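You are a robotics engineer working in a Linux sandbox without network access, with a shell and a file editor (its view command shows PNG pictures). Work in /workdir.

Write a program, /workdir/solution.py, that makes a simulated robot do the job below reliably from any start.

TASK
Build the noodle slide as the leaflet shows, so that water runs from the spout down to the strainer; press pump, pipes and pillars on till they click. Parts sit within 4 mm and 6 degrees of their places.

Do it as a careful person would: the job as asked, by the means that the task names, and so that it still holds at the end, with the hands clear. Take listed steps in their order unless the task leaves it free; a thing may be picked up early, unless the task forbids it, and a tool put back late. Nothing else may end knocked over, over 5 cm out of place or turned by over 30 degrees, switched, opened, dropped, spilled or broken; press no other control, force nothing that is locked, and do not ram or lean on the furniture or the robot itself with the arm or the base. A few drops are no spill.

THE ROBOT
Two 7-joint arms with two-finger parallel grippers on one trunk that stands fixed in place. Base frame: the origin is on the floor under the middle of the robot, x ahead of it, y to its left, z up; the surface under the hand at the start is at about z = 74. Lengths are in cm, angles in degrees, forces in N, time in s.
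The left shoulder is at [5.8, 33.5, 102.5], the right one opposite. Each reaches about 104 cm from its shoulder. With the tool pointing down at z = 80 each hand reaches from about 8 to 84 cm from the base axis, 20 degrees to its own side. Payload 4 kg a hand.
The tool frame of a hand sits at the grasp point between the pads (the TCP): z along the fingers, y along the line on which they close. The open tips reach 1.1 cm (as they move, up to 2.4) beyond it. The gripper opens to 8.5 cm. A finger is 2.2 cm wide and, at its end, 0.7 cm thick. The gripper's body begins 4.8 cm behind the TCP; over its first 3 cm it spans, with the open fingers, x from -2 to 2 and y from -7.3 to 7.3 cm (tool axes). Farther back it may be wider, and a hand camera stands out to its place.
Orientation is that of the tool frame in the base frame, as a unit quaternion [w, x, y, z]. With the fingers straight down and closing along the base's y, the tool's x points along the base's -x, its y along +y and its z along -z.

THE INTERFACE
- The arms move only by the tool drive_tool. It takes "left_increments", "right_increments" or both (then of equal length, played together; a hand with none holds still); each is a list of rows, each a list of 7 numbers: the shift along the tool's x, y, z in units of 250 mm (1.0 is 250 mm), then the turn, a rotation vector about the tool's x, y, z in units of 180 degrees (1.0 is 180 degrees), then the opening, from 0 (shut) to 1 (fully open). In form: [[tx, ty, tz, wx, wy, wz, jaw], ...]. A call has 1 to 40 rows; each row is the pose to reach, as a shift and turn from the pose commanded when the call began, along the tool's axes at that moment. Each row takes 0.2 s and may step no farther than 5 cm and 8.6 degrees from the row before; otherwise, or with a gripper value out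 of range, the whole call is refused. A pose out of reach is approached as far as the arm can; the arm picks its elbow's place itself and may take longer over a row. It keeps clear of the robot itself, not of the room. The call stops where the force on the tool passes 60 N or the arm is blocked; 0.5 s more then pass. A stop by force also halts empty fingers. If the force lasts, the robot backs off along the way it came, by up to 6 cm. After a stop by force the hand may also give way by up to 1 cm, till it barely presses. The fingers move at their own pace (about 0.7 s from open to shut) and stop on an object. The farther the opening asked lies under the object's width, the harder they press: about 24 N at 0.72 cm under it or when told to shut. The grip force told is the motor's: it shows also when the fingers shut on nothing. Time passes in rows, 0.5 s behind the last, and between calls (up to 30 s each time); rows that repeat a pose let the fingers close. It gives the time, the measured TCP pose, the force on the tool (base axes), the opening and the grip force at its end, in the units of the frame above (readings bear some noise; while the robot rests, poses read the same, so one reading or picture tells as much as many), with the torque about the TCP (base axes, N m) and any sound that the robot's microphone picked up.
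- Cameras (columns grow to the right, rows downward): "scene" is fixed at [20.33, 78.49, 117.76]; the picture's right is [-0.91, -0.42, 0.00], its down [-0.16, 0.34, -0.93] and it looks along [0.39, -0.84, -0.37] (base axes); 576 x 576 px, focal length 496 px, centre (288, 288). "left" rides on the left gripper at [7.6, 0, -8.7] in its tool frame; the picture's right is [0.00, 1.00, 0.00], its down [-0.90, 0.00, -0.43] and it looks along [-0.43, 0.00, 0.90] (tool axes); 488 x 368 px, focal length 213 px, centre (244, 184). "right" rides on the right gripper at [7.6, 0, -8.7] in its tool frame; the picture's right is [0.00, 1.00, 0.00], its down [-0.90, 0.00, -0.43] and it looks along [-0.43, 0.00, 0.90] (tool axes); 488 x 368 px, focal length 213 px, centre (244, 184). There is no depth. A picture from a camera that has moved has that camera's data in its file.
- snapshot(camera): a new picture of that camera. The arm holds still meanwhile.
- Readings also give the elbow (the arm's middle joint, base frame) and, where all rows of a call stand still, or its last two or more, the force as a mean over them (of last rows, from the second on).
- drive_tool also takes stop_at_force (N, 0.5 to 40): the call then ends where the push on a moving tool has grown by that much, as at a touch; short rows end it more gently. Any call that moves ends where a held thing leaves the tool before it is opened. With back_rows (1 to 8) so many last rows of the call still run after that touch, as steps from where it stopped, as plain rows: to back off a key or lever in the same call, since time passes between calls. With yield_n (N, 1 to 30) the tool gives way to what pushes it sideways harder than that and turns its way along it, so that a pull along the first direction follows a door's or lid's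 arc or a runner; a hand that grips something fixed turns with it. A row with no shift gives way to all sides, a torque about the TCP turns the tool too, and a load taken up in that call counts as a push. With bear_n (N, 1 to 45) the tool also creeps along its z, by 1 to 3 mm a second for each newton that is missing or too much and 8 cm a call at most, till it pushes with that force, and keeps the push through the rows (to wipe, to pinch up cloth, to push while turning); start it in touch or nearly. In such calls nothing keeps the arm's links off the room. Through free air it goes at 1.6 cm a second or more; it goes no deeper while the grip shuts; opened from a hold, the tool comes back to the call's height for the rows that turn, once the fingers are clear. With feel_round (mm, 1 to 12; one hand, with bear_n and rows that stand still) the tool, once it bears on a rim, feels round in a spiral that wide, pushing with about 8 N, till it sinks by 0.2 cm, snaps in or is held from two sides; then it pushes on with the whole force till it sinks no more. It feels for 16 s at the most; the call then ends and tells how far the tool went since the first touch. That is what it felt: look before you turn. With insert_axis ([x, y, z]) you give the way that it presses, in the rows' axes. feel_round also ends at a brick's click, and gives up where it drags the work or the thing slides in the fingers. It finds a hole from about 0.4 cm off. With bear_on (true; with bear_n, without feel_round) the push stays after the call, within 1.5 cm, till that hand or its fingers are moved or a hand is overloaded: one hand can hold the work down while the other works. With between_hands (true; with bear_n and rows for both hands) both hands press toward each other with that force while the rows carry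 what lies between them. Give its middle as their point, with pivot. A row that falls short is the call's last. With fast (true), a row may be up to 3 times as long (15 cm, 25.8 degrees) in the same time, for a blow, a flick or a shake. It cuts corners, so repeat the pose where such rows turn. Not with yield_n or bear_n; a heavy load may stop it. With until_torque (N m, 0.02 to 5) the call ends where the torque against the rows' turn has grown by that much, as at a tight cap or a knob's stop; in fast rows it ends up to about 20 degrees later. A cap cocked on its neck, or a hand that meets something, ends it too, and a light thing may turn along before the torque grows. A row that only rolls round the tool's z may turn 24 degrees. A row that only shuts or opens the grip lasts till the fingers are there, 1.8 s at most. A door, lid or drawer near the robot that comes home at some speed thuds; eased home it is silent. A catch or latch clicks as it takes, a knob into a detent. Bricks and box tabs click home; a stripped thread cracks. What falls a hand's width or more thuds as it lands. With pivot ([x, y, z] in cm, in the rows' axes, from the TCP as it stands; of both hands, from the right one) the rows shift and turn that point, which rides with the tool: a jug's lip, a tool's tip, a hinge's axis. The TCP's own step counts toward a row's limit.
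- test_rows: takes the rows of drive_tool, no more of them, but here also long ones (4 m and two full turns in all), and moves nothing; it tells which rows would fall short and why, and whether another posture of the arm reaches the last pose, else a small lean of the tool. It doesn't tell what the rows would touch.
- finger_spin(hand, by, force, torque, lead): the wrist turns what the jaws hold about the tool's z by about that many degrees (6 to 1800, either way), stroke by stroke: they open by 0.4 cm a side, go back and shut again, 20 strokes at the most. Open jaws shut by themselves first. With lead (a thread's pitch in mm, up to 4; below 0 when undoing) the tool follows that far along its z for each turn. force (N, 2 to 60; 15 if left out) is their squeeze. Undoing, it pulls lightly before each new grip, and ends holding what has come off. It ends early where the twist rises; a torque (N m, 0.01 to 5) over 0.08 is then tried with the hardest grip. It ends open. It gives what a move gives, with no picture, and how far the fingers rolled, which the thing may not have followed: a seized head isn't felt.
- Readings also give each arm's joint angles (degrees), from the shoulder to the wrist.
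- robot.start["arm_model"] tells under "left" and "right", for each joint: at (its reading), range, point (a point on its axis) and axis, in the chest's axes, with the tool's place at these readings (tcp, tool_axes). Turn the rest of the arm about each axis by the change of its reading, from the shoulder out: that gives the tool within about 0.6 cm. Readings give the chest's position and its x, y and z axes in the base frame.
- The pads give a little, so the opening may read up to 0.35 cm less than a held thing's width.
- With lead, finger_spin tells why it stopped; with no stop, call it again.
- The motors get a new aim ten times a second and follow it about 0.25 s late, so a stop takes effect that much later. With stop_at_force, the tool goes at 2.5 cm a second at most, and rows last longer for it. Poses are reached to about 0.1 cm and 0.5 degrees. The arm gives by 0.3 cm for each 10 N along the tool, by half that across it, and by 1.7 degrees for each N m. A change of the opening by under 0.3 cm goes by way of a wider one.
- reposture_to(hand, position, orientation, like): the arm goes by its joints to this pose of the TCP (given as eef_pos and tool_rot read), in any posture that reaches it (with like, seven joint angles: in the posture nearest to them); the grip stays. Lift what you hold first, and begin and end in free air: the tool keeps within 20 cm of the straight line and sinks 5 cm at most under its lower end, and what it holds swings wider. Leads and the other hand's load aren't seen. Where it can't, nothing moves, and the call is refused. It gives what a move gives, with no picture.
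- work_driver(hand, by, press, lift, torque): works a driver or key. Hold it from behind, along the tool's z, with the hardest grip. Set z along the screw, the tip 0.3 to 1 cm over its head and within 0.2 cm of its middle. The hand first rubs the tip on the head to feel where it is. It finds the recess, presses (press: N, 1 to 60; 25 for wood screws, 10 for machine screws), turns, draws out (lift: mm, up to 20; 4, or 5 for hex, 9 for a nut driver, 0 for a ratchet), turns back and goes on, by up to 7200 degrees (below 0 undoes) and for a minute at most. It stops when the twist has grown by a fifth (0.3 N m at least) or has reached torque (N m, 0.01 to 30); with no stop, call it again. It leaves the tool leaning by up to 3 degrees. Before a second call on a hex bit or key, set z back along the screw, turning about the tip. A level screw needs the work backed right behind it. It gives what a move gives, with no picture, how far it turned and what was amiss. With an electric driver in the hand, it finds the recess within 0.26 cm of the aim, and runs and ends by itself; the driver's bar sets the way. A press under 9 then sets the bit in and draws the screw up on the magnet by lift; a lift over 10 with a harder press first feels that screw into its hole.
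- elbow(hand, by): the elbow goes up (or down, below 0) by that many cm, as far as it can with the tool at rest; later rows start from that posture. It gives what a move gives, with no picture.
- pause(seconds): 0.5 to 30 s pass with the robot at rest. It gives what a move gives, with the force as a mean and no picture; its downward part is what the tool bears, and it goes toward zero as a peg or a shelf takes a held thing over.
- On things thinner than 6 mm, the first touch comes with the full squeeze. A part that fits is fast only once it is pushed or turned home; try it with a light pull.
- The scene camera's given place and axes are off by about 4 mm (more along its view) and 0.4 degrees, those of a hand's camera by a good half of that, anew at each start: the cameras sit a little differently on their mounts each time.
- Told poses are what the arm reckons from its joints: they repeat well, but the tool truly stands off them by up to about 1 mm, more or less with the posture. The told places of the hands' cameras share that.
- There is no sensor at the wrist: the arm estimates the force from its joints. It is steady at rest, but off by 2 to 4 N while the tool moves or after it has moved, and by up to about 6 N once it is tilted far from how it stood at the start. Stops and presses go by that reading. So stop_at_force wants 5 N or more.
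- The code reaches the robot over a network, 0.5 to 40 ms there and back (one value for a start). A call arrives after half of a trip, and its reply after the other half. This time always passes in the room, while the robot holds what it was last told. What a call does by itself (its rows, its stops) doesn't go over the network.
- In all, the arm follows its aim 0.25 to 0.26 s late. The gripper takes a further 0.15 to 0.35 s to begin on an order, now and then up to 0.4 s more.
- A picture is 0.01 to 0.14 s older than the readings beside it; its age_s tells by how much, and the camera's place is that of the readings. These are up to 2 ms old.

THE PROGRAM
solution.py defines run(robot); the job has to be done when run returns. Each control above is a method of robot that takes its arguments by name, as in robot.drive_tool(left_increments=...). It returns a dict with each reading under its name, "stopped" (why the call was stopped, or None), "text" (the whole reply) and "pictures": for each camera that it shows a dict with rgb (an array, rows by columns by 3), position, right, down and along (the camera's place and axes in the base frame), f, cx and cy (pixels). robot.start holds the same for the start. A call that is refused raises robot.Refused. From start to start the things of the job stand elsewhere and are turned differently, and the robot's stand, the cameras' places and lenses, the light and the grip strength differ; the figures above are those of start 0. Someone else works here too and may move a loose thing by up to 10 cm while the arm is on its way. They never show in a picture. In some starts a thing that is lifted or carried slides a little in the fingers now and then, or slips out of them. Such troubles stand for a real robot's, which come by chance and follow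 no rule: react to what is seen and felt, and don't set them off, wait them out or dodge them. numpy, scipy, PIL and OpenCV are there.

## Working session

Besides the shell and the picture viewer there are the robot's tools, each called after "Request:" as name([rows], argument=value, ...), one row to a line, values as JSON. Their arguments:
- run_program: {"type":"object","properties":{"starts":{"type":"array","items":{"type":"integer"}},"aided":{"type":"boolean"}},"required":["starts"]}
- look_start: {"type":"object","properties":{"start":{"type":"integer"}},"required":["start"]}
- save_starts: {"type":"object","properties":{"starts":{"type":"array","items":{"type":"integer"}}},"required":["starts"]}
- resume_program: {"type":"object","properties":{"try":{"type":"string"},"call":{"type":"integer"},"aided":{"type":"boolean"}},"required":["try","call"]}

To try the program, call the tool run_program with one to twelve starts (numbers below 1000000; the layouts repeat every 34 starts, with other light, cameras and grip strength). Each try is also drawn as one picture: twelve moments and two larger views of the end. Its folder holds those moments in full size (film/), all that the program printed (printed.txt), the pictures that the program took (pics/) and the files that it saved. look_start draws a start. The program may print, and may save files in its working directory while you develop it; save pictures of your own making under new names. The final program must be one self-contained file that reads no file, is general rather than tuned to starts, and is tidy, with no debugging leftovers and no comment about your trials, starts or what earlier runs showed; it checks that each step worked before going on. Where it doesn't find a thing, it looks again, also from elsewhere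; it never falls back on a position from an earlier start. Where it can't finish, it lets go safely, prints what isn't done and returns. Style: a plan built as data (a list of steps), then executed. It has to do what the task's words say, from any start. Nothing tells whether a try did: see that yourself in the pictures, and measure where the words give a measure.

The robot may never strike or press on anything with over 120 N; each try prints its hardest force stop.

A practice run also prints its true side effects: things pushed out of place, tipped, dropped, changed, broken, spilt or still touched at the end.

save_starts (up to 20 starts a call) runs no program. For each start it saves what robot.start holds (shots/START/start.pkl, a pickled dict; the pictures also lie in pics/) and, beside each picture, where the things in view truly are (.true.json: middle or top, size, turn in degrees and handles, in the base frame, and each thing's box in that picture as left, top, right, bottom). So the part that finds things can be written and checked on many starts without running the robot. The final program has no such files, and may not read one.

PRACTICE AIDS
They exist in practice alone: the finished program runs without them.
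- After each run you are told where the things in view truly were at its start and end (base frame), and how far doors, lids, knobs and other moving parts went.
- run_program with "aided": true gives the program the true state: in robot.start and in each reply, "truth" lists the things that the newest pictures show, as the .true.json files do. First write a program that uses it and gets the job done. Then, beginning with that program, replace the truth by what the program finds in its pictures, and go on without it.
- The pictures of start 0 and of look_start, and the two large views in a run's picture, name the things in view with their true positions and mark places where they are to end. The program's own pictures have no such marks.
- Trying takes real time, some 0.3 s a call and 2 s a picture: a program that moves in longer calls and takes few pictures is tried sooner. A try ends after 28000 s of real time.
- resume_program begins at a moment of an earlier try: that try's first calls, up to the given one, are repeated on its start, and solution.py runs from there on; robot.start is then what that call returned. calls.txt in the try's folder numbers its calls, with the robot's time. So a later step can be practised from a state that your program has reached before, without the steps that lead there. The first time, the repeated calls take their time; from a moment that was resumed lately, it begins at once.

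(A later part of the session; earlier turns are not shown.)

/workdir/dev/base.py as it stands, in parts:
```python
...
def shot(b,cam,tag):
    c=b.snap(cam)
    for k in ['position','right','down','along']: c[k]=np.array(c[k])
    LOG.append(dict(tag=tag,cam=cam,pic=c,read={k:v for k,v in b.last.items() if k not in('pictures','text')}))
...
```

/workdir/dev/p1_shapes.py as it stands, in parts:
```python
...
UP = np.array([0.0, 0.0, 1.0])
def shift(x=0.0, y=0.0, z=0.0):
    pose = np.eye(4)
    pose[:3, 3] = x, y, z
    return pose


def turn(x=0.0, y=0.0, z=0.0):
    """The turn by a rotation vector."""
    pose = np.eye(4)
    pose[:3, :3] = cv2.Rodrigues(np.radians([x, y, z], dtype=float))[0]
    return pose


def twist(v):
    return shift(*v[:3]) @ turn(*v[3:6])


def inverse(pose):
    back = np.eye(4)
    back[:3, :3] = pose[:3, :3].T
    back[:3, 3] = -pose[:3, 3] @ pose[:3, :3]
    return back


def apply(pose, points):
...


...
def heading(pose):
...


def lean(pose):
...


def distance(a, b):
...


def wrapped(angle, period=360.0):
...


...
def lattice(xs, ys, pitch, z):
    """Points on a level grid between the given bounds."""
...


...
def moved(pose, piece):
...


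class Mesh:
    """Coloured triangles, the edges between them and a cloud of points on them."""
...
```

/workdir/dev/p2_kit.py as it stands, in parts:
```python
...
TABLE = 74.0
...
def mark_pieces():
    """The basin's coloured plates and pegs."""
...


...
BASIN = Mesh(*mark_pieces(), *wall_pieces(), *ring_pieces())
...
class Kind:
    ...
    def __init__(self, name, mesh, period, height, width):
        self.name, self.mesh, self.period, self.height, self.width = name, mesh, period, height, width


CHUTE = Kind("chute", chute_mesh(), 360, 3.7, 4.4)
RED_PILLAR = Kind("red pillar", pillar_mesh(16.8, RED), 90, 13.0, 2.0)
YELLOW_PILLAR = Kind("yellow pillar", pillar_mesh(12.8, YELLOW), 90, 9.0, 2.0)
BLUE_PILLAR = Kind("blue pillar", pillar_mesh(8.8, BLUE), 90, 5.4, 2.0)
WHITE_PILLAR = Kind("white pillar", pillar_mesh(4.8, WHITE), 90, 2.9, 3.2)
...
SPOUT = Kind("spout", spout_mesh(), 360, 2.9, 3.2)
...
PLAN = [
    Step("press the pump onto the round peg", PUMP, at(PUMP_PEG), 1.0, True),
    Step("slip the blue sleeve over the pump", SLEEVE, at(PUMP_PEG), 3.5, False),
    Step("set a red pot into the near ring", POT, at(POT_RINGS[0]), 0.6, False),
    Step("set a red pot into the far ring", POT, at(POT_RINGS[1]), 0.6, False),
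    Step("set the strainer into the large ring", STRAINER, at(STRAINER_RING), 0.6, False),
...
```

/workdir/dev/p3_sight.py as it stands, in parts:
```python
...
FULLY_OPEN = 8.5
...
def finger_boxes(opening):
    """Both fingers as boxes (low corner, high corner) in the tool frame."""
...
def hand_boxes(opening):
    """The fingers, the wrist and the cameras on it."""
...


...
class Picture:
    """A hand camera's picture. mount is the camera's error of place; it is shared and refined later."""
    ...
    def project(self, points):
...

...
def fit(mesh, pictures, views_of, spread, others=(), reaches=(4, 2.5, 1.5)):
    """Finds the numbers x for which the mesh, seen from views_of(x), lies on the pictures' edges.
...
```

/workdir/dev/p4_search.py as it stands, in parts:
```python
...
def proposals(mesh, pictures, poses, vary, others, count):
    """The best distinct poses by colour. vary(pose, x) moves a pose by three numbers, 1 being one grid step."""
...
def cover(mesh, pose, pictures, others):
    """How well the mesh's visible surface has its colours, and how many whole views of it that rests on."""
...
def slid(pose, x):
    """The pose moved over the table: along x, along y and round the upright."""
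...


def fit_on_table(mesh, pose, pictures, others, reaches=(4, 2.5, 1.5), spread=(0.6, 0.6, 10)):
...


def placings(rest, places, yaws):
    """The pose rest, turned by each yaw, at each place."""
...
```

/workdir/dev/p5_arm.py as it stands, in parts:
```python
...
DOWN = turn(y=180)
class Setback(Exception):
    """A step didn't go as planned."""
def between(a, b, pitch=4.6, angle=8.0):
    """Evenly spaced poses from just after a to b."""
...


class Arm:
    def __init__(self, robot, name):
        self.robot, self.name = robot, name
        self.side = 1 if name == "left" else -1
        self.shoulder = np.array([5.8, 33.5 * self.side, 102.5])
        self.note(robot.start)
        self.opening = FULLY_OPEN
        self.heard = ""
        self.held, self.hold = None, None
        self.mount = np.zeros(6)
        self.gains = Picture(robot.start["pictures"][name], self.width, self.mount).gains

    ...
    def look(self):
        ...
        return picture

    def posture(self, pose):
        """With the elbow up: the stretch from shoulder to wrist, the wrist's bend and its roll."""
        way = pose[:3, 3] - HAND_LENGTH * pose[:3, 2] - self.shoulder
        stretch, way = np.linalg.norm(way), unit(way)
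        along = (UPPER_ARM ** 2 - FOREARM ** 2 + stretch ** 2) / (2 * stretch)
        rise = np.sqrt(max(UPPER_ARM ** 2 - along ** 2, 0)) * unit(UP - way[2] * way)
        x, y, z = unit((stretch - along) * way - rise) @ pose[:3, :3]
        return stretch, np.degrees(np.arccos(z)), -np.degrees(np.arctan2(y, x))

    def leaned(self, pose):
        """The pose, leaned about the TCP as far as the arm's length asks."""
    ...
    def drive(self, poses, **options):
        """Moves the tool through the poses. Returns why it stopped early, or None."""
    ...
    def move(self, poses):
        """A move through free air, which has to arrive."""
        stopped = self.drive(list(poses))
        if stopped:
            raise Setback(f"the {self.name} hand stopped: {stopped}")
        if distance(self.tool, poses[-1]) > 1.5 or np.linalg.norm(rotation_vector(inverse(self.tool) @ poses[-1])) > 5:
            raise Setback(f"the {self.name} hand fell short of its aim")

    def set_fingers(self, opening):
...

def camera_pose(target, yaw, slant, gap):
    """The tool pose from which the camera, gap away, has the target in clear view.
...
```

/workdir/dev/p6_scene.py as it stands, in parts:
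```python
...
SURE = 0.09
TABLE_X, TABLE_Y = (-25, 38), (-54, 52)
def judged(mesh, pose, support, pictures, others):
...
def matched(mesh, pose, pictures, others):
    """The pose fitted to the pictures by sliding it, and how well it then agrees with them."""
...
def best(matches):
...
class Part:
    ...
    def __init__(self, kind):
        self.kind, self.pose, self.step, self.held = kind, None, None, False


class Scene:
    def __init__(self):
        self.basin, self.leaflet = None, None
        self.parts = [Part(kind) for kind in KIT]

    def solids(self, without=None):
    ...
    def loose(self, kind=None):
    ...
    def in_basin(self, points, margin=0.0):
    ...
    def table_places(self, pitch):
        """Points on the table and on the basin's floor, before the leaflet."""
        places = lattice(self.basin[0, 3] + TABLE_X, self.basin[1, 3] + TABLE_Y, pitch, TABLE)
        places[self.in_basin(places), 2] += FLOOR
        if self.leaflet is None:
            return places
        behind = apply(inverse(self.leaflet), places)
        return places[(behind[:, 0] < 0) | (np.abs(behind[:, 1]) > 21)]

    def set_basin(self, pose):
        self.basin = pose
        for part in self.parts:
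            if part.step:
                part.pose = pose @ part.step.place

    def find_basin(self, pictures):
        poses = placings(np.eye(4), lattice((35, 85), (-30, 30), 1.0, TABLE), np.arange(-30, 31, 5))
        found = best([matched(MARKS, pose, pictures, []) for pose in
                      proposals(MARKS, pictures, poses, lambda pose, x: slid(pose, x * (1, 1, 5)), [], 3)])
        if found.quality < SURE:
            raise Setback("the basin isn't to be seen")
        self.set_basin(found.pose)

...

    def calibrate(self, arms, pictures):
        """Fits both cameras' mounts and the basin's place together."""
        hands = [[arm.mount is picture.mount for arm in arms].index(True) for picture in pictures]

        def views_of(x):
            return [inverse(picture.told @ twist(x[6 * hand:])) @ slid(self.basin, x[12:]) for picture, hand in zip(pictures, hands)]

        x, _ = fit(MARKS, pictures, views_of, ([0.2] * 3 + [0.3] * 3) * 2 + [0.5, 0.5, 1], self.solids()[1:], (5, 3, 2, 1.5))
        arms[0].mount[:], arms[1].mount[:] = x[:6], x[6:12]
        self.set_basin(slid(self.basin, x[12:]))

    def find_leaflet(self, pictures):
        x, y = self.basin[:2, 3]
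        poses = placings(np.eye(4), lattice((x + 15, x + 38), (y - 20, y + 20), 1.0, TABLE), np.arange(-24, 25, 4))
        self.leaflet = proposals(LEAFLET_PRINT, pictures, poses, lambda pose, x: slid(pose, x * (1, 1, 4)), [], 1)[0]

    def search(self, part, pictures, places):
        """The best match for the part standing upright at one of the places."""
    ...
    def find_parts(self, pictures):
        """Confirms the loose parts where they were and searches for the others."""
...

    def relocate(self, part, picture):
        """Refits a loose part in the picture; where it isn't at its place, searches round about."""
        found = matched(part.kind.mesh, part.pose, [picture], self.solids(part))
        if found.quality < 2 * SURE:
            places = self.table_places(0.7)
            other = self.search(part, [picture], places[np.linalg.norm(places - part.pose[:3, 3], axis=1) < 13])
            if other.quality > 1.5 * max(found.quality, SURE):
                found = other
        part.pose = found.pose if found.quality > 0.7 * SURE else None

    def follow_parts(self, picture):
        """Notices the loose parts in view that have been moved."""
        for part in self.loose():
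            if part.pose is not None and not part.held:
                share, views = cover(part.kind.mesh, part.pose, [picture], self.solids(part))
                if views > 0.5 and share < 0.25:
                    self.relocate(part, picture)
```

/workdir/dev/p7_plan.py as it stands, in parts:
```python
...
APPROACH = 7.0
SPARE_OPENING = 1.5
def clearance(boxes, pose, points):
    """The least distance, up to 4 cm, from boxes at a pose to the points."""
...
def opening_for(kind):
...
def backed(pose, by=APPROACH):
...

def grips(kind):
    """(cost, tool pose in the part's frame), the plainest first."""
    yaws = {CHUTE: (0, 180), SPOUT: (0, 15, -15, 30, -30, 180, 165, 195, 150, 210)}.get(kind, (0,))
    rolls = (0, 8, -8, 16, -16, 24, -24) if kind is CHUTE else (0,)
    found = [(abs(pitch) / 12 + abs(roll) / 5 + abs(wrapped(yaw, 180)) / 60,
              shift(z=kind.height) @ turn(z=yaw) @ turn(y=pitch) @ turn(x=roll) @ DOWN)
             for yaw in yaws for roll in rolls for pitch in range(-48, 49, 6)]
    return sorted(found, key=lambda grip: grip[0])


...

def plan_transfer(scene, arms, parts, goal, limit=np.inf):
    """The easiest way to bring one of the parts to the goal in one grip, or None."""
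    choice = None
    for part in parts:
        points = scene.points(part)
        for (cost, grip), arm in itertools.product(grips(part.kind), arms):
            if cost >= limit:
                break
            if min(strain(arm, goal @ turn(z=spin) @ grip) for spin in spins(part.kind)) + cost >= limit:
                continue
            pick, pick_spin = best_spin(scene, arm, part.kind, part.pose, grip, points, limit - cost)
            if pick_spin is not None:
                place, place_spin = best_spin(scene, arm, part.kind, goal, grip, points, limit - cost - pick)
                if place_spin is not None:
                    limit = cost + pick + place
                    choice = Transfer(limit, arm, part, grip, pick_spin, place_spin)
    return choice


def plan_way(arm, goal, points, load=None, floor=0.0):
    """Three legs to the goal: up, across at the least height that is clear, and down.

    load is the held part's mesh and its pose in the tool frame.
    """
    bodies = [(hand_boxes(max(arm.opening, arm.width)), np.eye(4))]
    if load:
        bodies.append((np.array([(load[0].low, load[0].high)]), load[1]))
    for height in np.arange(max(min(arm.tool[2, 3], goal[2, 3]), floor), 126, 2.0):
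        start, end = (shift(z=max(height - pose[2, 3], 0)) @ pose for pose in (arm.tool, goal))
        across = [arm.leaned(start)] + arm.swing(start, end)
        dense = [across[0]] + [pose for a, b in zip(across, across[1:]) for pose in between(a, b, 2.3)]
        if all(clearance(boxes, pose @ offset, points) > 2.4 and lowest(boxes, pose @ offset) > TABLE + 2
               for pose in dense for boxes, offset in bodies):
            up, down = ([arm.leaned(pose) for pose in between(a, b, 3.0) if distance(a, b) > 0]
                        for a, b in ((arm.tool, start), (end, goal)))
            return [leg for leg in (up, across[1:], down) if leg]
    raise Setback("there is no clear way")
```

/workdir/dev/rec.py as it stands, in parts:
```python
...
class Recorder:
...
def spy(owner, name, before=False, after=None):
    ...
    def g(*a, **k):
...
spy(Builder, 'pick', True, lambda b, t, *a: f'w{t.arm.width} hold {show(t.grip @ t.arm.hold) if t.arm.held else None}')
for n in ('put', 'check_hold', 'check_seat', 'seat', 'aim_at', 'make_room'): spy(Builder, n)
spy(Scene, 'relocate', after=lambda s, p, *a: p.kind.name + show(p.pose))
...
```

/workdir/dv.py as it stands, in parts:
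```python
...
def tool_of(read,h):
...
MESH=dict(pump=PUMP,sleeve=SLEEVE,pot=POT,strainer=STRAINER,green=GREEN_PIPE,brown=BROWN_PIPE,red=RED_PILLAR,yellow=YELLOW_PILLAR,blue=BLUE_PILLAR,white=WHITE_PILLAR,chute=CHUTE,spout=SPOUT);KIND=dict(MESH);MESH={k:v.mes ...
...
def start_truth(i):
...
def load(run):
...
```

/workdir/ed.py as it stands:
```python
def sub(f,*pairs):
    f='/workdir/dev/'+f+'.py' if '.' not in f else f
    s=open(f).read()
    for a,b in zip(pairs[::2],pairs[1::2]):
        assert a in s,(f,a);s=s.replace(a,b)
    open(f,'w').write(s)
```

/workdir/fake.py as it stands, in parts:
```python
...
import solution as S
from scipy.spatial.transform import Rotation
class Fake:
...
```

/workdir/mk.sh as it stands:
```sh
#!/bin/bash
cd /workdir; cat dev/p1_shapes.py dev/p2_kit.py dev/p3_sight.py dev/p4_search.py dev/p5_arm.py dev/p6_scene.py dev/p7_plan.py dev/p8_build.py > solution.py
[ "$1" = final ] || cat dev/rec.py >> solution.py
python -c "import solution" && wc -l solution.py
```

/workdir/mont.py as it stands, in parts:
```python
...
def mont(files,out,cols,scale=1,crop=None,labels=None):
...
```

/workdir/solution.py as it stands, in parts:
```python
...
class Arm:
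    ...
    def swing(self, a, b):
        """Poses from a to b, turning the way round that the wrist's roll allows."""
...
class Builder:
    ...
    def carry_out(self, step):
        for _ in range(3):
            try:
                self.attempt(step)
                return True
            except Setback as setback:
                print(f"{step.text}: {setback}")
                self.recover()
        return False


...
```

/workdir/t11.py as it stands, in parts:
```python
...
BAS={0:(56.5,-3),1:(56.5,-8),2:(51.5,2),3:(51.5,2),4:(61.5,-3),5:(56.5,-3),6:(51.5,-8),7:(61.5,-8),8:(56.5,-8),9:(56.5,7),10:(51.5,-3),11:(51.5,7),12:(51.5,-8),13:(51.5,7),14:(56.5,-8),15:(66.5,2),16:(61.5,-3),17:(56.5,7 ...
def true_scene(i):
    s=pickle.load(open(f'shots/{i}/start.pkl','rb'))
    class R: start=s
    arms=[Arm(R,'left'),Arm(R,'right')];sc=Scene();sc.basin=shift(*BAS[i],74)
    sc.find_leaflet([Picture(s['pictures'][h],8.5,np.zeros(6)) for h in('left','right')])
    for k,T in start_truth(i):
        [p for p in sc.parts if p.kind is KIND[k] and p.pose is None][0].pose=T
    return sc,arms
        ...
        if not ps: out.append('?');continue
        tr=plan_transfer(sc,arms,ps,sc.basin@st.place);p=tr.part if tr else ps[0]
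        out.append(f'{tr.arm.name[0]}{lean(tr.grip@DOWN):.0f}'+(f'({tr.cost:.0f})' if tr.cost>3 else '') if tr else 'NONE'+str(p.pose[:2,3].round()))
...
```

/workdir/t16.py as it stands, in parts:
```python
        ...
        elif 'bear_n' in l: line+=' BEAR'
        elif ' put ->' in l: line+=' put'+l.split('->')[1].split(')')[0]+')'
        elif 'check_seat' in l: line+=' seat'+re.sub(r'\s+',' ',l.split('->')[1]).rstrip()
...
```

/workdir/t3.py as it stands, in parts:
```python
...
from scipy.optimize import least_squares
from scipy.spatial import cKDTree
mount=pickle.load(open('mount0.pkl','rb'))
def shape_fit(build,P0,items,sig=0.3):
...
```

```bash
cd /workdir && python - <<'EOF'
from ed import *
sub('p1_shapes','from scipy.spatial.transform','from scipy.spatial import cKDTree\nfrom scipy.spatial.transform')
sub('p2_kit','''        self.name, self.mesh, self.period, self.height, self.width = name, mesh, period, height, width
''','''        self.name, self.mesh, self.period, self.height, self.width = name, mesh, period, height, width

    def alike(self, pose, reference):
        """Of the poses that look like this one, the one nearest to the reference."""
        spin = heading(inverse(pose) @ reference)
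        return pose @ turn(z=spin - wrapped(spin, self.period) if self.period else spin)
''')
s=open('dev/p3_sight.py').read()
s+='''

def fit_with_jumps(mesh, pictures, views_of, spread, jumps, others=()):
    """Like fit, but where it fits clearly better, some of the numbers may have jumped by a few times jumps."""
    x, support = fit(mesh, pictures, views_of, spread, others)
    for _ in range(2):
        trials = []
        for jump, times in itertools.product(np.diag(jumps)[np.nonzero(jumps)], (-2.5, -1, 1, 2.5)):
            more, agreed = fit(mesh, pictures, lambda more: views_of(x + times * jump + more), spread + jump, others)
            trials.append((agreed, x + times * jump + more))
        agreed, jumped = max(trials, key=lambda trial: trial[0])
        if agreed < support + 0.05:
            break
        x, support = jumped, agreed
    return x, support
'''
open('dev/p3_sight.py','w').write(s)
sub('p5_arm','''        """A move through free air, which has to arrive."""
''','''        """A move through free air, which has to arrive."""
        if not poses:
            return
''')
s=open('dev/p6_scene.py').read()
a=s.index('    def find_basin');b=s.index('    def calibrate')
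s=s[:a]+'''    def landmarks(self):
        """The basin's marks with the parts that are fast on it, as one mesh, and all that may hide them."""
        fast = [part for part in self.parts if part.step and part.step.clicks]
        mesh = Mesh(*mark_pieces(), *[(apply(p.step.place, p.kind.mesh.corners), p.kind.mesh.colours) for p in fast])
        return mesh, [(other, pose) for other, pose in self.solids() if not any(pose is part.pose for part in fast)]

    def find_basin(self, pictures):
        """Returns whether it was found."""
        mesh = self.landmarks()[0]
        poses = placings(np.eye(4), lattice((35, 85), (-30, 30), 1.0, TABLE), np.arange(-30, 31, 5))
        found = best([matched(mesh, pose, pictures, []) for pose in
                      proposals(mesh, pictures, poses, lambda pose, x: slid(pose, x * (1, 1, 5)), [], 3)])
        if found.quality > SURE:
            self.set_basin(found.pose)
        return found.quality > SURE

    def track_basin(self, pictures):
        """Follows the small shifts that pressing gives the basin. Returns whether it was seen."""
        mesh, others = self.landmarks()
        backs = [inverse(picture.pose) for picture in pictures]
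        x, support = fit_with_jumps(mesh, pictures, lambda x: backs @ slid(self.basin, x), (0.2, 0.2, 0.3), (0.4, 0.4, 0), others)
        if support > 0.18:
            self.set_basin(slid(self.basin, x))
        return support > 0.18

'''+s[b:]
a=s.index('    def relocate')
s=s[:a]+'''    def relocate(self, part, picture):
        """Refits a loose part in the picture; where it isn't at its place, searches round about."""
        found = matched(part.kind.mesh, part.pose, [picture], self.solids(part))
        if found.quality < 2 * SURE:
            places = self.table_places(0.7)
            other = self.search(part, [picture], places[np.linalg.norm(places - part.pose[:3, 3], axis=1) < 13])
            if other.quality > 1.5 * max(found.quality, SURE):
                found = other
        part.pose = part.kind.alike(found.pose, part.pose) if found.quality > 0.7 * SURE else None

    def follow_parts(self, picture):
        """Notices the loose parts in view that have been moved."""
        for part in self.loose():
            if part.pose is not None:
                share, views = cover(part.kind.mesh, part.pose, [picture], self.solids(part))
                if views > 0.5 and share < 0.25:
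                    self.relocate(part, picture)

    def measure(self, part, pose, pictures):
        """The part's match near a pose, free in all six ways."""
        mesh, others = part.kind.mesh, self.solids(part)
        backs = [inverse(picture.pose) @ pose for picture in pictures]
        jumps = (0.4, 0.4, 0.5, 5, 5, 5 * bool(part.kind.period))
        x, support = fit_with_jumps(mesh, pictures, lambda x: backs @ twist(x), (0.15, 0.15, 0.2, 1, 1, 2), jumps, others)
        return judged(mesh, pose @ twist(x), support, pictures, others)
'''
s=s.replace("self.kind, self.pose, self.step, self.held = kind, None, None, False","self.kind, self.pose, self.step = kind, None, None")
s=s.replace('''    def __init__(self):
        self.basin, self.leaflet = None, None
''','''    def __init__(self):
        self.basin, self.leaflet, self.table = None, None, None
''').replace("lattice(self.basin[0, 3] + TABLE_X, self.basin[1, 3] + TABLE_Y, pitch, TABLE)","lattice(self.table[0] + TABLE_X, self.table[1] + TABLE_Y, pitch, TABLE)")
s=s.replace('''        self.basin = pose
        for part''','''        self.basin = pose
        self.table = pose[:3, 3] if self.table is None else self.table
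        for part''').replace("x, y = self.basin[:2, 3]","x, y = self.table[:2]")
open('dev/p6_scene.py','w').write(s)

sub('p7_plan','''def grips(kind):
    """(cost, tool pose in the part's frame), the plainest first."""
''','''def grips(kind, whim):
    """(cost, tool pose in the part's frame), the plainest first; whim shuffles them for another try."""
    random = np.random.default_rng(whim)
''','abs(wrapped(yaw, 180)) / 60,','abs(wrapped(yaw, 180)) / 60 + whim * random.random(),',
'def plan_transfer(scene, arms, parts, goal, limit=np.inf):','def plan_transfer(scene, arms, parts, goal, whim=0):',
'''    choice = None
    for part in parts:''','''    choice, limit = None, np.inf
    for part in parts:''','grips(part.kind), arms','grips(part.kind, whim), arms',
'''def plan_way(arm, goal, points, load=None, floor=0.0):
    """Three legs to the goal: up, across at the least height that is clear, and down.

    load is the held part's mesh and its pose in the tool frame.
    """
    bodies = [(hand_boxes(max(arm.opening, arm.width)), np.eye(4))]
    if load:
        bodies.append((np.array([(load[0].low, load[0].high)]), load[1]))
''','''def stations(scene, part):
    """Poses in which the part could stand on free table, the roomiest first."""
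    points, mesh = scene.points(part), part.kind.mesh
    places = lattice(scene.table[0] + (-17, 7), scene.table[1] + (-44, 44), 3.0, TABLE)
    places = places[~scene.in_basin(places)]
    room = cKDTree(points[:, :2]).query(places[:, :2])[0]
    places = places[np.argsort(np.abs(places[:, 1]) / 20 - np.minimum(room, 11))]
    while len(places):
        for pose in placings(np.eye(4), places[:1], range(0, part.kind.period or 1, 45)):
            if clearance(np.array([(mesh.low, mesh.high)]), pose, points) > 2.5:
                yield pose
        places = places[np.linalg.norm(places - places[0], axis=1) > 7]


def plan_detour(scene, arms, parts, goal, whim):
    """(transfer, station) that sets one of the parts down where it is easier to take, else a neighbour in its way."""
    def gap(other):
        return min(distance(other.pose, part.pose) for part in parts)

    neighbours = sorted((other for other in scene.loose() if other.pose is not None and other not in parts
                         and gap(other) < 18), key=lambda other: gap(other) - other.kind.mesh.high[2] / 3)
    fallback = None
    for mover in parts + neighbours:
        if not plan_transfer(scene, arms, [mover], mover.pose):
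            continue
        for station in itertools.islice(stations(scene, mover), 40):
            transfer = plan_transfer(scene, arms, [mover], station, whim)
            if transfer:
                home, mover.pose = mover.pose, station
                helps = plan_transfer(scene, arms, [mover] if mover in parts else parts, goal)
                mover.pose = home
                if helps:
                    return transfer, station
                if mover not in parts:
                    fallback = fallback or (transfer, station)
                    break
    if not fallback:
        raise Setback(f"no grip on the {parts[0].kind.name} is within reach")
    return fallback


def plan_way(arm, goal, opening, points):
    """Three legs to the goal: up, across at the least height that is clear, and down."""
    bodies, floor = [(hand_boxes(max(opening, arm.width)), np.eye(4))], TABLE + 22
    if arm.held:
        bodies, floor = bodies + [(np.array([(arm.held.kind.mesh.low, arm.held.kind.mesh.high)]), arm.hold)], TABLE
''','''            return [leg for leg in (up, across[1:], down) if leg]''','''            return up, across[1:], down''')
EOF
cat > dev/p8_build.py <<'EOF'


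# ---------------------------------------------------------------- doing the steps

SURVEY = turn(z=180) @ turn(y=25) @ DOWN
HOVER = 2.0
TOUCH, PUSH, PRESS = 8.0, 12.0, 24.0
TRIES = 8


class Builder:
    def __init__(self, robot):
        self.arms = [Arm(robot, "left"), Arm(robot, "right")]
        self.scene = Scene()
        self.surveys = 0
        self.scene.find_basin([Picture(robot.start["pictures"][arm.name], arm.width, arm.mount) for arm in self.arms])

    # -------- getting about

    def travel(self, arm, goal, opening=None):
        opening = arm.opening if opening is None else opening
        up, across, down = plan_way(arm, goal, opening, self.scene.points(arm.held))
        arm.move(up)
        arm.opening = opening
        arm.move(across)
        arm.move(down)

    def park(self, arm):
        rest = shift(36, 52 * arm.side, 108) @ turn(z=180 + 25 * arm.side) @ DOWN
        if distance(arm.tool, rest) > 2:
            self.travel(arm, rest)

    def make_way_for(self, arm):
        self.park(self.arms[arm is self.arms[0]])

    # -------- looking

    def survey(self):
        """Pictures of the whole table from above, each time from other places."""
        pictures = []
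        dx, dy = 5 * min(self.surveys, 1) * np.cos(2.4 * self.surveys + np.array([0, np.pi / 2]))
        self.surveys += 1
        for arm in self.arms:
            self.make_way_for(arm)
            far = 30 if arm.side > 0 else -40
            for x, y in ((-8, far), (15, far), (12, 8 * arm.side), (-8, 16 * arm.side)):
                self.travel(arm, arm.leaned(shift(*self.scene.table + (x + dx, y + dy, 34)) @ SURVEY), FULLY_OPEN)
                pictures.append(arm.look())
        return pictures

    def basin_views(self, views):
        """Pictures of the basin from (yaw, slant, gap), or from as much farther as is clear."""
        pictures = []
        points, boxes = self.scene.points(), hand_boxes(FULLY_OPEN)
        for arm in self.arms[::-1]:
            self.make_way_for(arm)
            for yaw, slant, nearest in views:
                for gap in range(nearest, 50, 3):
                    pose = arm.leaned(camera_pose(self.scene.basin[:3, 3], 180 + yaw * arm.side, slant, gap))
                    if min(clearance(boxes, arm.leaned(shift(z=z) @ pose), points) for z in (0, 5, 10)) > 3.5:
                        self.travel(arm, pose, FULLY_OPEN)
                        pictures.append(arm.look())
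                        break
        return pictures

    def prepare(self):
        pictures = self.survey()
        self.scene.calibrate(self.arms, pictures)
        self.scene.find_leaflet(pictures)
        self.scene.find_parts(pictures)
        self.scene.calibrate(self.arms, pictures + self.basin_views(((40, 20, 26), (0, 5, 20), (-100, -10, 18))))

    def confirm(self, part, picture, tolerance):
        """The part has to be seen where the hand is heading."""
        expected = part.pose
        self.scene.relocate(part, picture)
        if part.pose is None or distance(part.pose, expected) > tolerance:
            raise Setback(f"the {part.kind.name} isn't where it was")

    def check_hold(self, arm, picture):
        """Measures how the part lies in the fingers now."""
        kind, view = arm.held.kind, inverse(picture.pose) @ arm.tool
        x, support = fit_with_jumps(kind.mesh, [picture], lambda x: [view @ twist(x) @ arm.hold],
                                    (0.08, 0.03, 0.04, 0.2, 0.5, 0.5), (0.35, 0, 0.35, 0, 4, 6 * (kind is SPOUT)))
        arm.hold = twist(x) @ arm.hold
        arm.held.pose = arm.tool @ arm.hold
        if support < 0.12:
            raise Setback(f"the {kind.name} has shifted in the fingers")
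        return x, support

    # -------- handling

    def pick(self, transfer):
        arm, part, kind = transfer.arm, transfer.part, transfer.part.kind
        part.pose = part.pose @ turn(z=transfer.pick_spin)
        self.make_way_for(arm)
        self.travel(arm, arm.leaned(backed(part.pose @ transfer.grip)), opening_for(kind))
        picture = arm.look()
        self.scene.follow_parts(picture)
        self.confirm(part, picture, 1.0)
        aim = part.pose @ transfer.grip
        arm.move([arm.leaned(backed(aim, APPROACH - 1))])
        if arm.drive([arm.leaned(pose) for pose in between(arm.tool, aim, 1.0)], stop_at_force=TOUCH + 1):
            raise Setback(f"the hand touched something on its way to the {kind.name}")
        arm.move([aim])
        self.confirm(part, arm.look(), 0.6)
        arm.set_fingers(0)
        if abs(arm.width - kind.width) > 0.5:
            raise Setback(f"the fingers missed the {kind.name}")
        pose, _ = fit_on_table(kind.mesh, part.pose, [arm.look()], self.scene.solids(part), spread=(0.2, 0.2, 4))
        part.pose = arm.source = kind.alike(pose, arm.tool @ inverse(transfer.grip))
        arm.held, arm.hold = part, inverse(arm.tool) @ part.pose

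    def lower(self, arm, aim, depth):
        """Lowers the tool to the aim and a little beyond, till the part touches."""
        arm.move([shift(z=depth + 0.7) @ aim])
        arm.drive(between(arm.tool, shift(z=-0.7) @ aim, 0.25), stop_at_force=TOUCH)
        if arm.is_empty():
            raise Setback(f"the {arm.held.kind.name} slipped out of the fingers")

    def let_go(self, arm):
        if arm.held:
            arm.held.pose = None if arm.is_empty() else arm.tool @ arm.hold
        arm.held = None
        arm.set_fingers(max(arm.opening, min(arm.width + SPARE_OPENING, FULLY_OPEN)))
        arm.move([arm.leaned(pose) for pose in between(arm.tool, backed(arm.tool), 1.5)])

    def set_down(self, arm, pose):
        part = arm.held
        self.travel(arm, arm.leaned(shift(z=HOVER + 1) @ pose @ inverse(arm.hold)))
        try:
            self.check_hold(arm, arm.look())
        finally:
            self.lower(arm, pose @ inverse(arm.hold), 0.5)
            self.let_go(arm)
        self.scene.relocate(part, arm.look())

    def seat(self, arm, step, spin):
        """One go at fitting the held part. Returns whether it clicked or sank to its seat."""
        def aim():
            return self.scene.basin @ step.place @ turn(z=spin) @ inverse(arm.hold)

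        def gap():
            return arm.tool[2, 3] - aim()[2, 3]

        def home():
            return "snap" in arm.heard if step.clicks else gap() < min(0.55 * step.depth, 0.7)

        def bear(force, **options):
            arm.drive([arm.tool] * 8, bear_n=force, insert_axis=(-arm.tool[2, :3]).tolist(), **options)

        self.travel(arm, arm.leaned(shift(z=step.depth + HOVER) @ aim()))
        picture = arm.look()
        self.check_hold(arm, picture)
        self.scene.track_basin([picture])
        if clearance(hand_boxes(arm.width), aim(), self.scene.points(arm.held)) < 0.1:
            raise Setback(f"the {step.kind.name} lies too crooked in the fingers")
        arm.heard = ""
        self.lower(arm, aim(), step.depth)
        if not home():
            bear(PUSH)
        if not home() and gap() > 0.55 * step.depth:
            bear(TOUCH, feel_round=5)
        if not home() and step.clicks and gap() < 0.7 * step.depth:
            bear(PRESS)
        return home()

    def check_seat(self, part, step, pictures):
        """Takes the part as seated if the pictures show it so."""
        self.scene.track_basin(pictures)
        seat = step.kind.alike(self.scene.basin @ step.place, part.pose)
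        found = self.scene.measure(part, seat, pictures)
        error = inverse(seat) @ step.kind.alike(found.pose, seat)
        middle = apply(error, step.kind.mesh.middle * UP) - step.kind.mesh.middle * UP
        sits = np.hypot(*middle[:2]) < 0.4 and middle[2] < 0.8 and lean(error) < 4.5 and abs(heading(error)) < 4.5
        if step.clicks or (sits and found.quality > 0.7 * SURE):
            part.step = step
            self.scene.set_basin(self.scene.basin)
        else:
            part.pose = found.pose if found.quality > SURE else None
            raise Setback(f"the {part.kind.name} doesn't sit right")
        return middle, lean(error), heading(error), found.quality

    # -------- steps

    def attempt(self, step, whim):
        scene = self.scene
        parts, goal = [part for part in scene.loose(step.kind) if part.pose is not None], scene.basin @ step.place
        if not parts:
            raise Setback(f"the {step.kind.name} isn't to be seen")
        transfer = plan_transfer(scene, self.arms, parts, goal, whim)
        if not transfer:
            transfer, station = plan_detour(scene, self.arms, parts, goal, whim)
            self.pick(transfer)
            self.set_down(transfer.arm, station @ turn(z=transfer.place_spin))
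            return
        self.pick(transfer)
        if not any(self.seat(transfer.arm, step, transfer.place_spin) for _ in range(3)):
            raise Setback(f"the {step.kind.name} doesn't go on")
        self.let_go(transfer.arm)
        self.check_seat(transfer.part, step, [transfer.arm.look()])

    def free_hands(self):
        """Puts back what is held and lifts the hands clear."""
        for arm in self.arms:
            if arm.held and not arm.is_empty():
                self.set_down(arm, arm.source)
            elif arm.held or clearance(hand_boxes(arm.width), arm.tool, self.scene.points()) < 2 or arm.tool[2, 3] < TABLE + 8:
                self.let_go(arm)

    def recover(self):
        self.free_hands()
        pictures = self.survey()
        if not self.scene.track_basin(pictures):
            self.scene.find_basin(pictures)
        self.scene.find_parts(pictures)

    def carry_out(self, step):
        troubles = 0
        for _ in range(TRIES):
            try:
                if troubles > self.recovered:
                    self.recover()
                    self.recovered = troubles
                self.attempt(step, troubles // 2)
            except Setback as setback:
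                print(f"{step.text}: {setback}")
                troubles += 1
            if any(part.step is step for part in self.scene.parts):
                return True
        return False


def run(robot):
    builder = Builder(robot)
    builder.prepare()
    for step in PLAN:
        builder.recovered = 0
        if not builder.carry_out(step):
            print("not done:", step.text)
            builder.free_hands()
            break
    builder.basin_views(((40, 25, 40), (-60, 25, 40)))
    for arm in builder.arms:
        builder.park(arm)
EOF
python - <<'EOF'
from ed import *
sub('p5_arm','self.held, self.hold = None, None','self.held, self.hold, self.source = None, None, None','''    def posture(self, pose):''','''    def is_empty(self):
        return not self.held or self.width < self.held.kind.width - 0.7

    def posture(self, pose):''')
sub('p6_scene','''        """Refits a loose part in the picture; where it isn't at its place, searches round about."""
''','''        """Refits a loose part in the picture; where it isn't at its place, searches round about."""
        if part.pose is None:
            return
''')
sub('rec',"for n in ('put', 'check_hold', 'check_seat', 'seat', 'aim_at', 'make_room'): spy(Builder, n)","for n in ('check_hold', 'check_seat', 'set_down'): spy(Builder, n)\nspy(Builder, 'seat', after=lambda b, arm, step, spin: 'gap %.2f' % (arm.tool - b.scene.basin @ step.place @ turn(z=spin) @ inverse(arm.hold))[2, 3])\nspy(globals(), 'plan_detour')")
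sub('t16.py',"elif ' put ->' in l: line+=' put'+l.split('->')[1].split(')')[0]+')'","elif ' seat ->' in l: line+=' put'+l.split('->')[1].rstrip()\n        elif 'plan_detour' in l: line+=' DETOUR'")
sub('t11.py','sc.basin=shift(*BAS[i],74)','sc.set_basin(shift(*BAS[i],74))',"p=tr.part if tr else ps[0]","""d=''
        for _ in range(3):
            if tr: break
            tr,stn=plan_detour(sc,arms,ps,sc.basin@st.place,0);d+=f'[{tr.part.kind.name} {tr.part.pose[:2,3].round()}->{stn[:2,3].round()} {tr.cost:.0f}]';tr.part.pose=stn
            tr=plan_transfer(sc,arms,ps,sc.basin@st.place)
        if d: out.append(d)
        p=tr.part if tr else ps[0]""")
EOF
./mk.sh; python t11.py 3 9 11 14 15
```

```text
1363 solution.py
3 [25. -4.] r6 l0 r0 r0 l0(5) r0 [red pillar [ 68. -24.]->[ 46. -24.] 0] r6 r0 r0 r0 l0 l0 l0 l0 r0 r0 7
9 [24.  2.] r6 r0 r0 r0 l0(5) r0 [white pillar [ 80. -17.]->[ 40. -19.] 7] l0 r6 r0 r6 l0 l0 l0 l12 r0 l0 6Traceback (most recent call last):
  File "/workdir/t11.py", line 20, in <module>
    tr,stn=plan_detour(sc,arms,ps,sc.basin@st.place,0);d+=f'[{tr.part.kind.name} {tr.part.pose[:2,3].round()}->{stn[:2,3].round()} {tr.cost:.0f}]';tr.part.pose=stn
           ~~~~~~~~~~~^^^^^^^^^^^^^^^^^^^^^^^^^^^^^^^^
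  File "lib", line 1036, in plan_detour
dv.Setback: no grip on the chute is within reach
```

```bash
cd /workdir && cat > t19.py <<'EOF'
from t11 import *
for i in (11,14):
    sc,arms=true_scene(i)
    print(i,sc.basin[:2,3],sc.leaflet[:2,3],heading(sc.leaflet),[(p.pose[:2,3].round(),round(heading(p.pose))) for p in sc.loose(CHUTE) if p.pose is not None])
EOF
python t19.py; python -c "
from mont import *
mont(['shots/11/pics/000_scene.png','shots/11/pics/000_left.png','shots/14/pics/000_scene.png','shots/14/pics/000_left.png'],'v/a.png',2)"
```

```text
11 [51.5  7. ] [76.36593888  3.49424119] -1.9484170073073739 [(array([40., 34.]), -83), (array([50., 39.]), 88), (array([56., 35.]), -91), (array([66., 35.]), 103)]
14 [56.5 -8. ] [ 81.00729619 -17.53280844] 1.0274733048777875 [(array([45., 25.]), -69), (array([54., 20.]), 90), (array([60., 24.]), 90), (array([74., 29.]), -142)]
```

View /workdir/v/a.png

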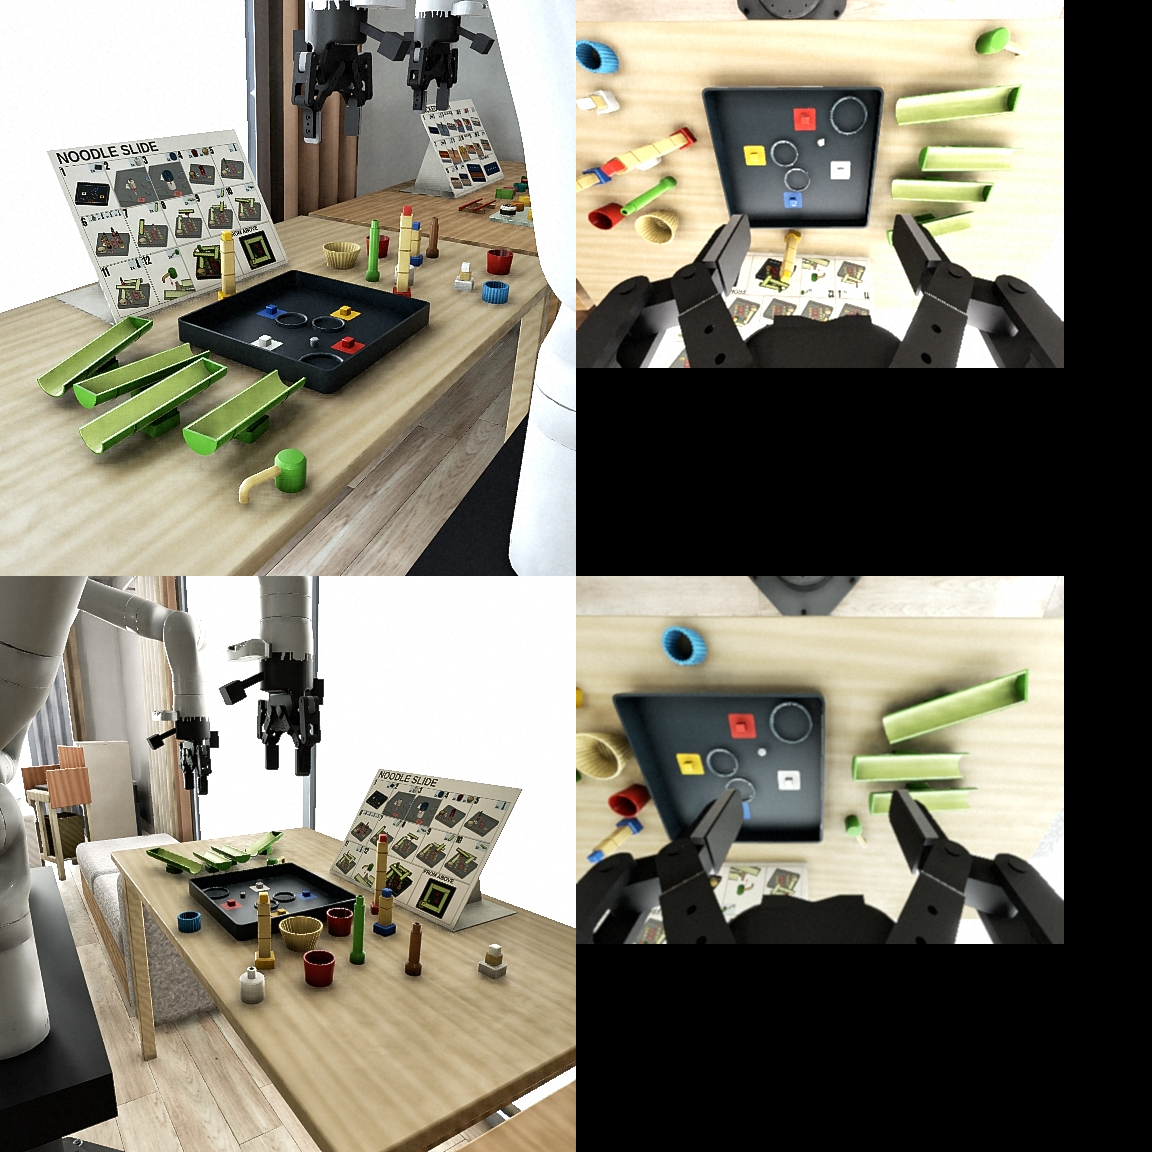

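```bash
cd /workdir && cat > dev/e6.py <<'EOF'

def run(robot):
    L,R=Arm(robot,'left'),Arm(robot,'right')
    R.opening=5.5
    T=shift(45,-2,104)@turn(z=90)@DOWN
    L.move(L.swing(L.tool,shift(45,40,108)@turn(z=180)@DOWN))
    R.move(R.swing(R.tool,shift(45,-2,104)@turn(z=270)@DOWN))
    for gap in (30,22):
        P=camera_pose(np.array([45,-2,104.]),-90,80,gap);print(P,L.posture(P))
        try: L.move(L.swing(L.tool,P))
        except Setback as e: print(e)
        L.look()
    print(R.tool,R.width)
EOF
cat dev/p[1-5]_[skas]*.py dev/e6.py > solution.py; sed -n '1,/^def show/p' dev/rec.py | head -n -1 >> solution.py; sed -n '/^_run = run/,$p' dev/rec.py >> solution.py; python -c "
import solution as S,numpy as np
print(S.camera_pose(np.array([45,-2,104.]),-90,80,22).round(2),S.camera_pose(np.array([45,-2,104.]),-90,-80,22).round(2))"; grep -c "^def run" solution.py; grep -n "^# ----" solution.py
```

```text
[[ -0.     1.     0.    45.  ]
 [  0.42   0.    -0.91   8.59]
 [ -0.91   0.    -0.42 111.01]
 [  0.     0.     0.     1.  ]] [[  0.     1.    -0.    45.  ]
 [ -0.09   0.     1.   -14.35]
 [  1.     0.     0.09 101.04]
 [  0.     0.     0.     1.  ]]
2
15:# ---------------------------------------------------------------- poses (4 x 4 matrices)
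82:# ---------------------------------------------------------------- meshes
142:# ---------------------------------------------------------------- the kit
260:# ---------------------------------------------------------------- the plan
291:# ---------------------------------------------------------------- the hand's shape
323:# ---------------------------------------------------------------- pictures
446:# ---------------------------------------------------------------- fitting meshes to edges
544:# ---------------------------------------------------------------- finding meshes by their colours
634:# ---------------------------------------------------------------- an arm
```

```bash
cd /workdir && sed -i 's/turn(z=270)@DOWN/turn(z=90)@DOWN/; s/(30,22)/(30,24)/' solution.py && python -c "import solution"
```

```text
(no output)
```

Request:
run_program(starts=[0], aided=true)

```text
start 0: the program ran to its end; ended at 19 s after 8 calls; force stops 0; side effects: none; picture: runs/014_start0/film.png
truly, at the start (base frame, cm): green chute middle [43.9, 25.0, 76.4], turned -95.0 degrees; green chute middle [51.9, 25.4, 76.4], turned 83.0 degrees; green chute middle [64.8, 28.3, 76.4], turned -90.0 degrees; green chute middle [77.9, 29.8, 76.4], turned 175.0 degrees; blue filter sleeve middle [45.6, -48.0, 75.4], turned 57.0 degrees; water spout middle [32.8, 11.6, 75.6], turned 100.0 degrees; noodle strainer middle [47.4, -27.0, 76.0], turned 156.0 degrees; red relish pot middle [76.4, -41.1, 76.0], turned 156.0 degrees; red relish pot middle [41.2, -40.0, 76.0], turned -26.0 degrees; red pillar middle [71.2, 16.9, 82.4], turned -177.0 degrees; yellow pillar middle [66.8, -32.4, 80.4], turned 148.0 degrees; blue pillar middle [74.8, -19.2, 78.4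], turned 27.0 degrees; white pillar middle [73.0, -29.0, 76.4], turned 11.0 degrees; little white pump middle [37.9, -16.7, 76.4], turned 70.0 degrees; long green pipe middle [51.9, -35.3, 79.9], turned -97.0 degrees; short brown pipe middle [76.2, -6.8, 78.3], turned -81.0 degrees
truly, at the end (base frame, cm): green chute middle [43.9, 25.0, 76.4], turned -95.0 degrees; green chute middle [51.9, 25.4, 76.4], turned 83.0 degrees; green chute middle [64.8, 28.3, 76.4], turned -90.0 degrees; green chute middle [77.9, 29.8, 76.4], turned 175.0 degrees; blue filter sleeve middle [45.6, -48.0, 75.4], turned 57.0 degrees; water spout middle [32.8, 11.6, 75.6], turned 100.0 degrees; noodle strainer middle [47.4, -27.0, 76.0], turned 156.0 degrees; red relish pot middle [76.4, -41.1, 76.0], turned 156.0 degrees; red relish pot middle [41.2, -40.0, 76.0], turned -26.0 degrees; red pillar middle [71.2, 16.9, 82.4], turned -177.0 degrees; yellow pillar middle [66.8, -32.4, 80.4], turned 148.0 degrees; blue pillar middle [74.8, -19.2, 78.4], turned 27.0 degrees; white pillar middle [73.0, -29.0, 76.4], turned 11.0 degrees; little white pump middle [37.9, -16.7, 76.4], turned 70.0 degrees; long green pipe middle [51.9, -35.3, 79.9], turned -97.0 degrees; short brown pipe middle [76.2, -6.8, 78.3], turned -81.0 degrees
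[[ -0.     1.     0.    45.  ]
 [  0.42   0.    -0.91  16.47]
 [ -0.91   0.    -0.42 112.4 ]
 [  0.     0.     0.     1.  ]] (np.float64(46.7551213748891), np.float64(89.06267565359367), np.float64(-54.69577805049482))
[[ -0.     1.     0.    45.  ]
 [  0.42   0.    -0.91  10.56]
 [ -0.91   0.    -0.42 111.36]
 [  0.     0.     0.     1.  ]] (np.float64(45.209919549857474), np.float64(81.73400668081113), np.float64(-55.53583739240651))
[[  0.    -1.    -0.    44.96]
 [ -1.    -0.     0.    -2.  ]
 [ -0.     0.    -1.   104.08]
 [  0.     0.     0.     1.  ]] 5.52
```

```bash
cd /workdir && cat > t20.py <<'EOF'
from dv import *
L=load('014_start0');shot=L[-1][2]['pictures']['left'];R=tool_of(L[-2][2],'right')
p=Picture(shot,8.5,np.array([-0.09,-0.08,0.27,0.22,-0.06,0.39]),np.ones(3,np.float32))
# rectified view of the plane x=-1.1 of the right tool, 100 px per cm
ys,zs=np.meshgrid(np.arange(-8,8,.0125),np.arange(-7,3,.0125))
px=p.project(apply(R,np.stack([ys*0-1.1,ys,zs],-1))).astype(np.float32)
im=cv2.remap(shot['rgb'],px,None,cv2.INTER_CUBIC)
for lo,hi in finger_boxes(5.52): cv2.rectangle(im,(int((lo[1]+8)*80),int((lo[2]+7)*80)),(int((hi[1]+8)*80),int((hi[2]+7)*80)),(255,0,255),1)
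cv2.imwrite('v/a.png',im[...,::-1])
EOF
python t20.py
```

```text
(no output)
```

View /workdir/v/a.png

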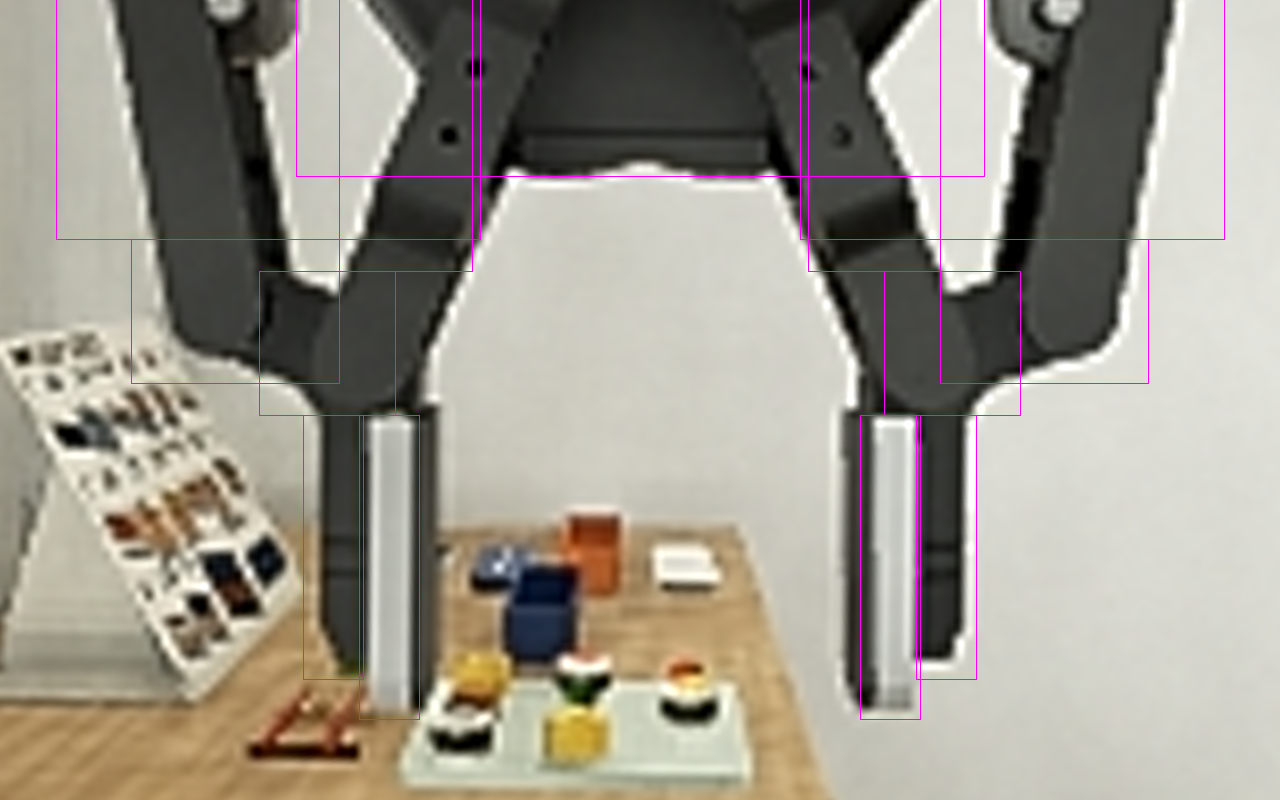

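```bash
cd /workdir && cat > t21.py <<'EOF'
from t11 import *
G=[]
for i in range(20):
    T=start_truth(i);P=[apply(t,MESH[k].points)[:,:2] for k,t in T]+[apply(shift(*BAS[i],74),BASIN.points)[:,:2]];N=[k for k,t in T]+['basin']
    for a in range(len(P)):
        tr=cKDTree(P[a])
        for b in range(a): G.append((round(tr.query(P[b])[0].min(),2),N[a],N[b],i))
G.sort();print([(float(g[0]),)+g[1:] for g in G[:40]])
EOF
python t21.py
```

```text
[(1.52, 'chute', 'chute', 8), (1.54, 'basin', 'strainer', 15), (1.6, 'chute', 'chute', 14), (1.62, 'chute', 'chute', 0), (1.66, 'basin', 'chute', 4), (1.77, 'basin', 'white', 6), (1.78, 'chute', 'chute', 19), (1.79, 'basin', 'chute', 6), (1.83, 'chute', 'chute', 16), (1.87, 'basin', 'chute', 15), (1.93, 'basin', 'blue', 3), (1.95, 'white', 'red', 3), (1.96, 'chute', 'chute', 4), (1.97, 'chute', 'chute', 6), (1.98, 'chute', 'chute', 8), (2.03, 'chute', 'chute', 15), (2.06, 'chute', 'chute', 16), (2.14, 'basin', 'strainer', 5), (2.14, 'chute', 'chute', 11), (2.18, 'basin', 'spout', 3), (2.23, 'basin', 'red', 14), (2.23, 'basin', 'strainer', 14), (2.23, 'chute', 'chute', 10), (2.24, 'chute', 'chute', 2), (2.27, 'chute', 'chute', 14), (2.28, 'basin', 'red', 5), (2.29, 'basin', 'blue', 0), (2.36, 'basin', 'red', 17), (2.43, 'basin', 'chute', 7), (2.43, 'basin', 'strainer', 10), (2.44, 'basin', 'yellow', 11), (2.47, 'chute', 'chute', 9), (2.49, 'basin', 'chute', 3), (2.53, 'basin', 'pot', 12), (2.55, 'basin', 'sleeve', 19), (2.56, 'yellow', 'red', 15), (2.57, 'blue', 'pot', 6), (2.58, 'basin', 'white', 16), (2.6, 'chute', 'chute', 3), (2.62, 'basin', 'chute', 2)]
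```

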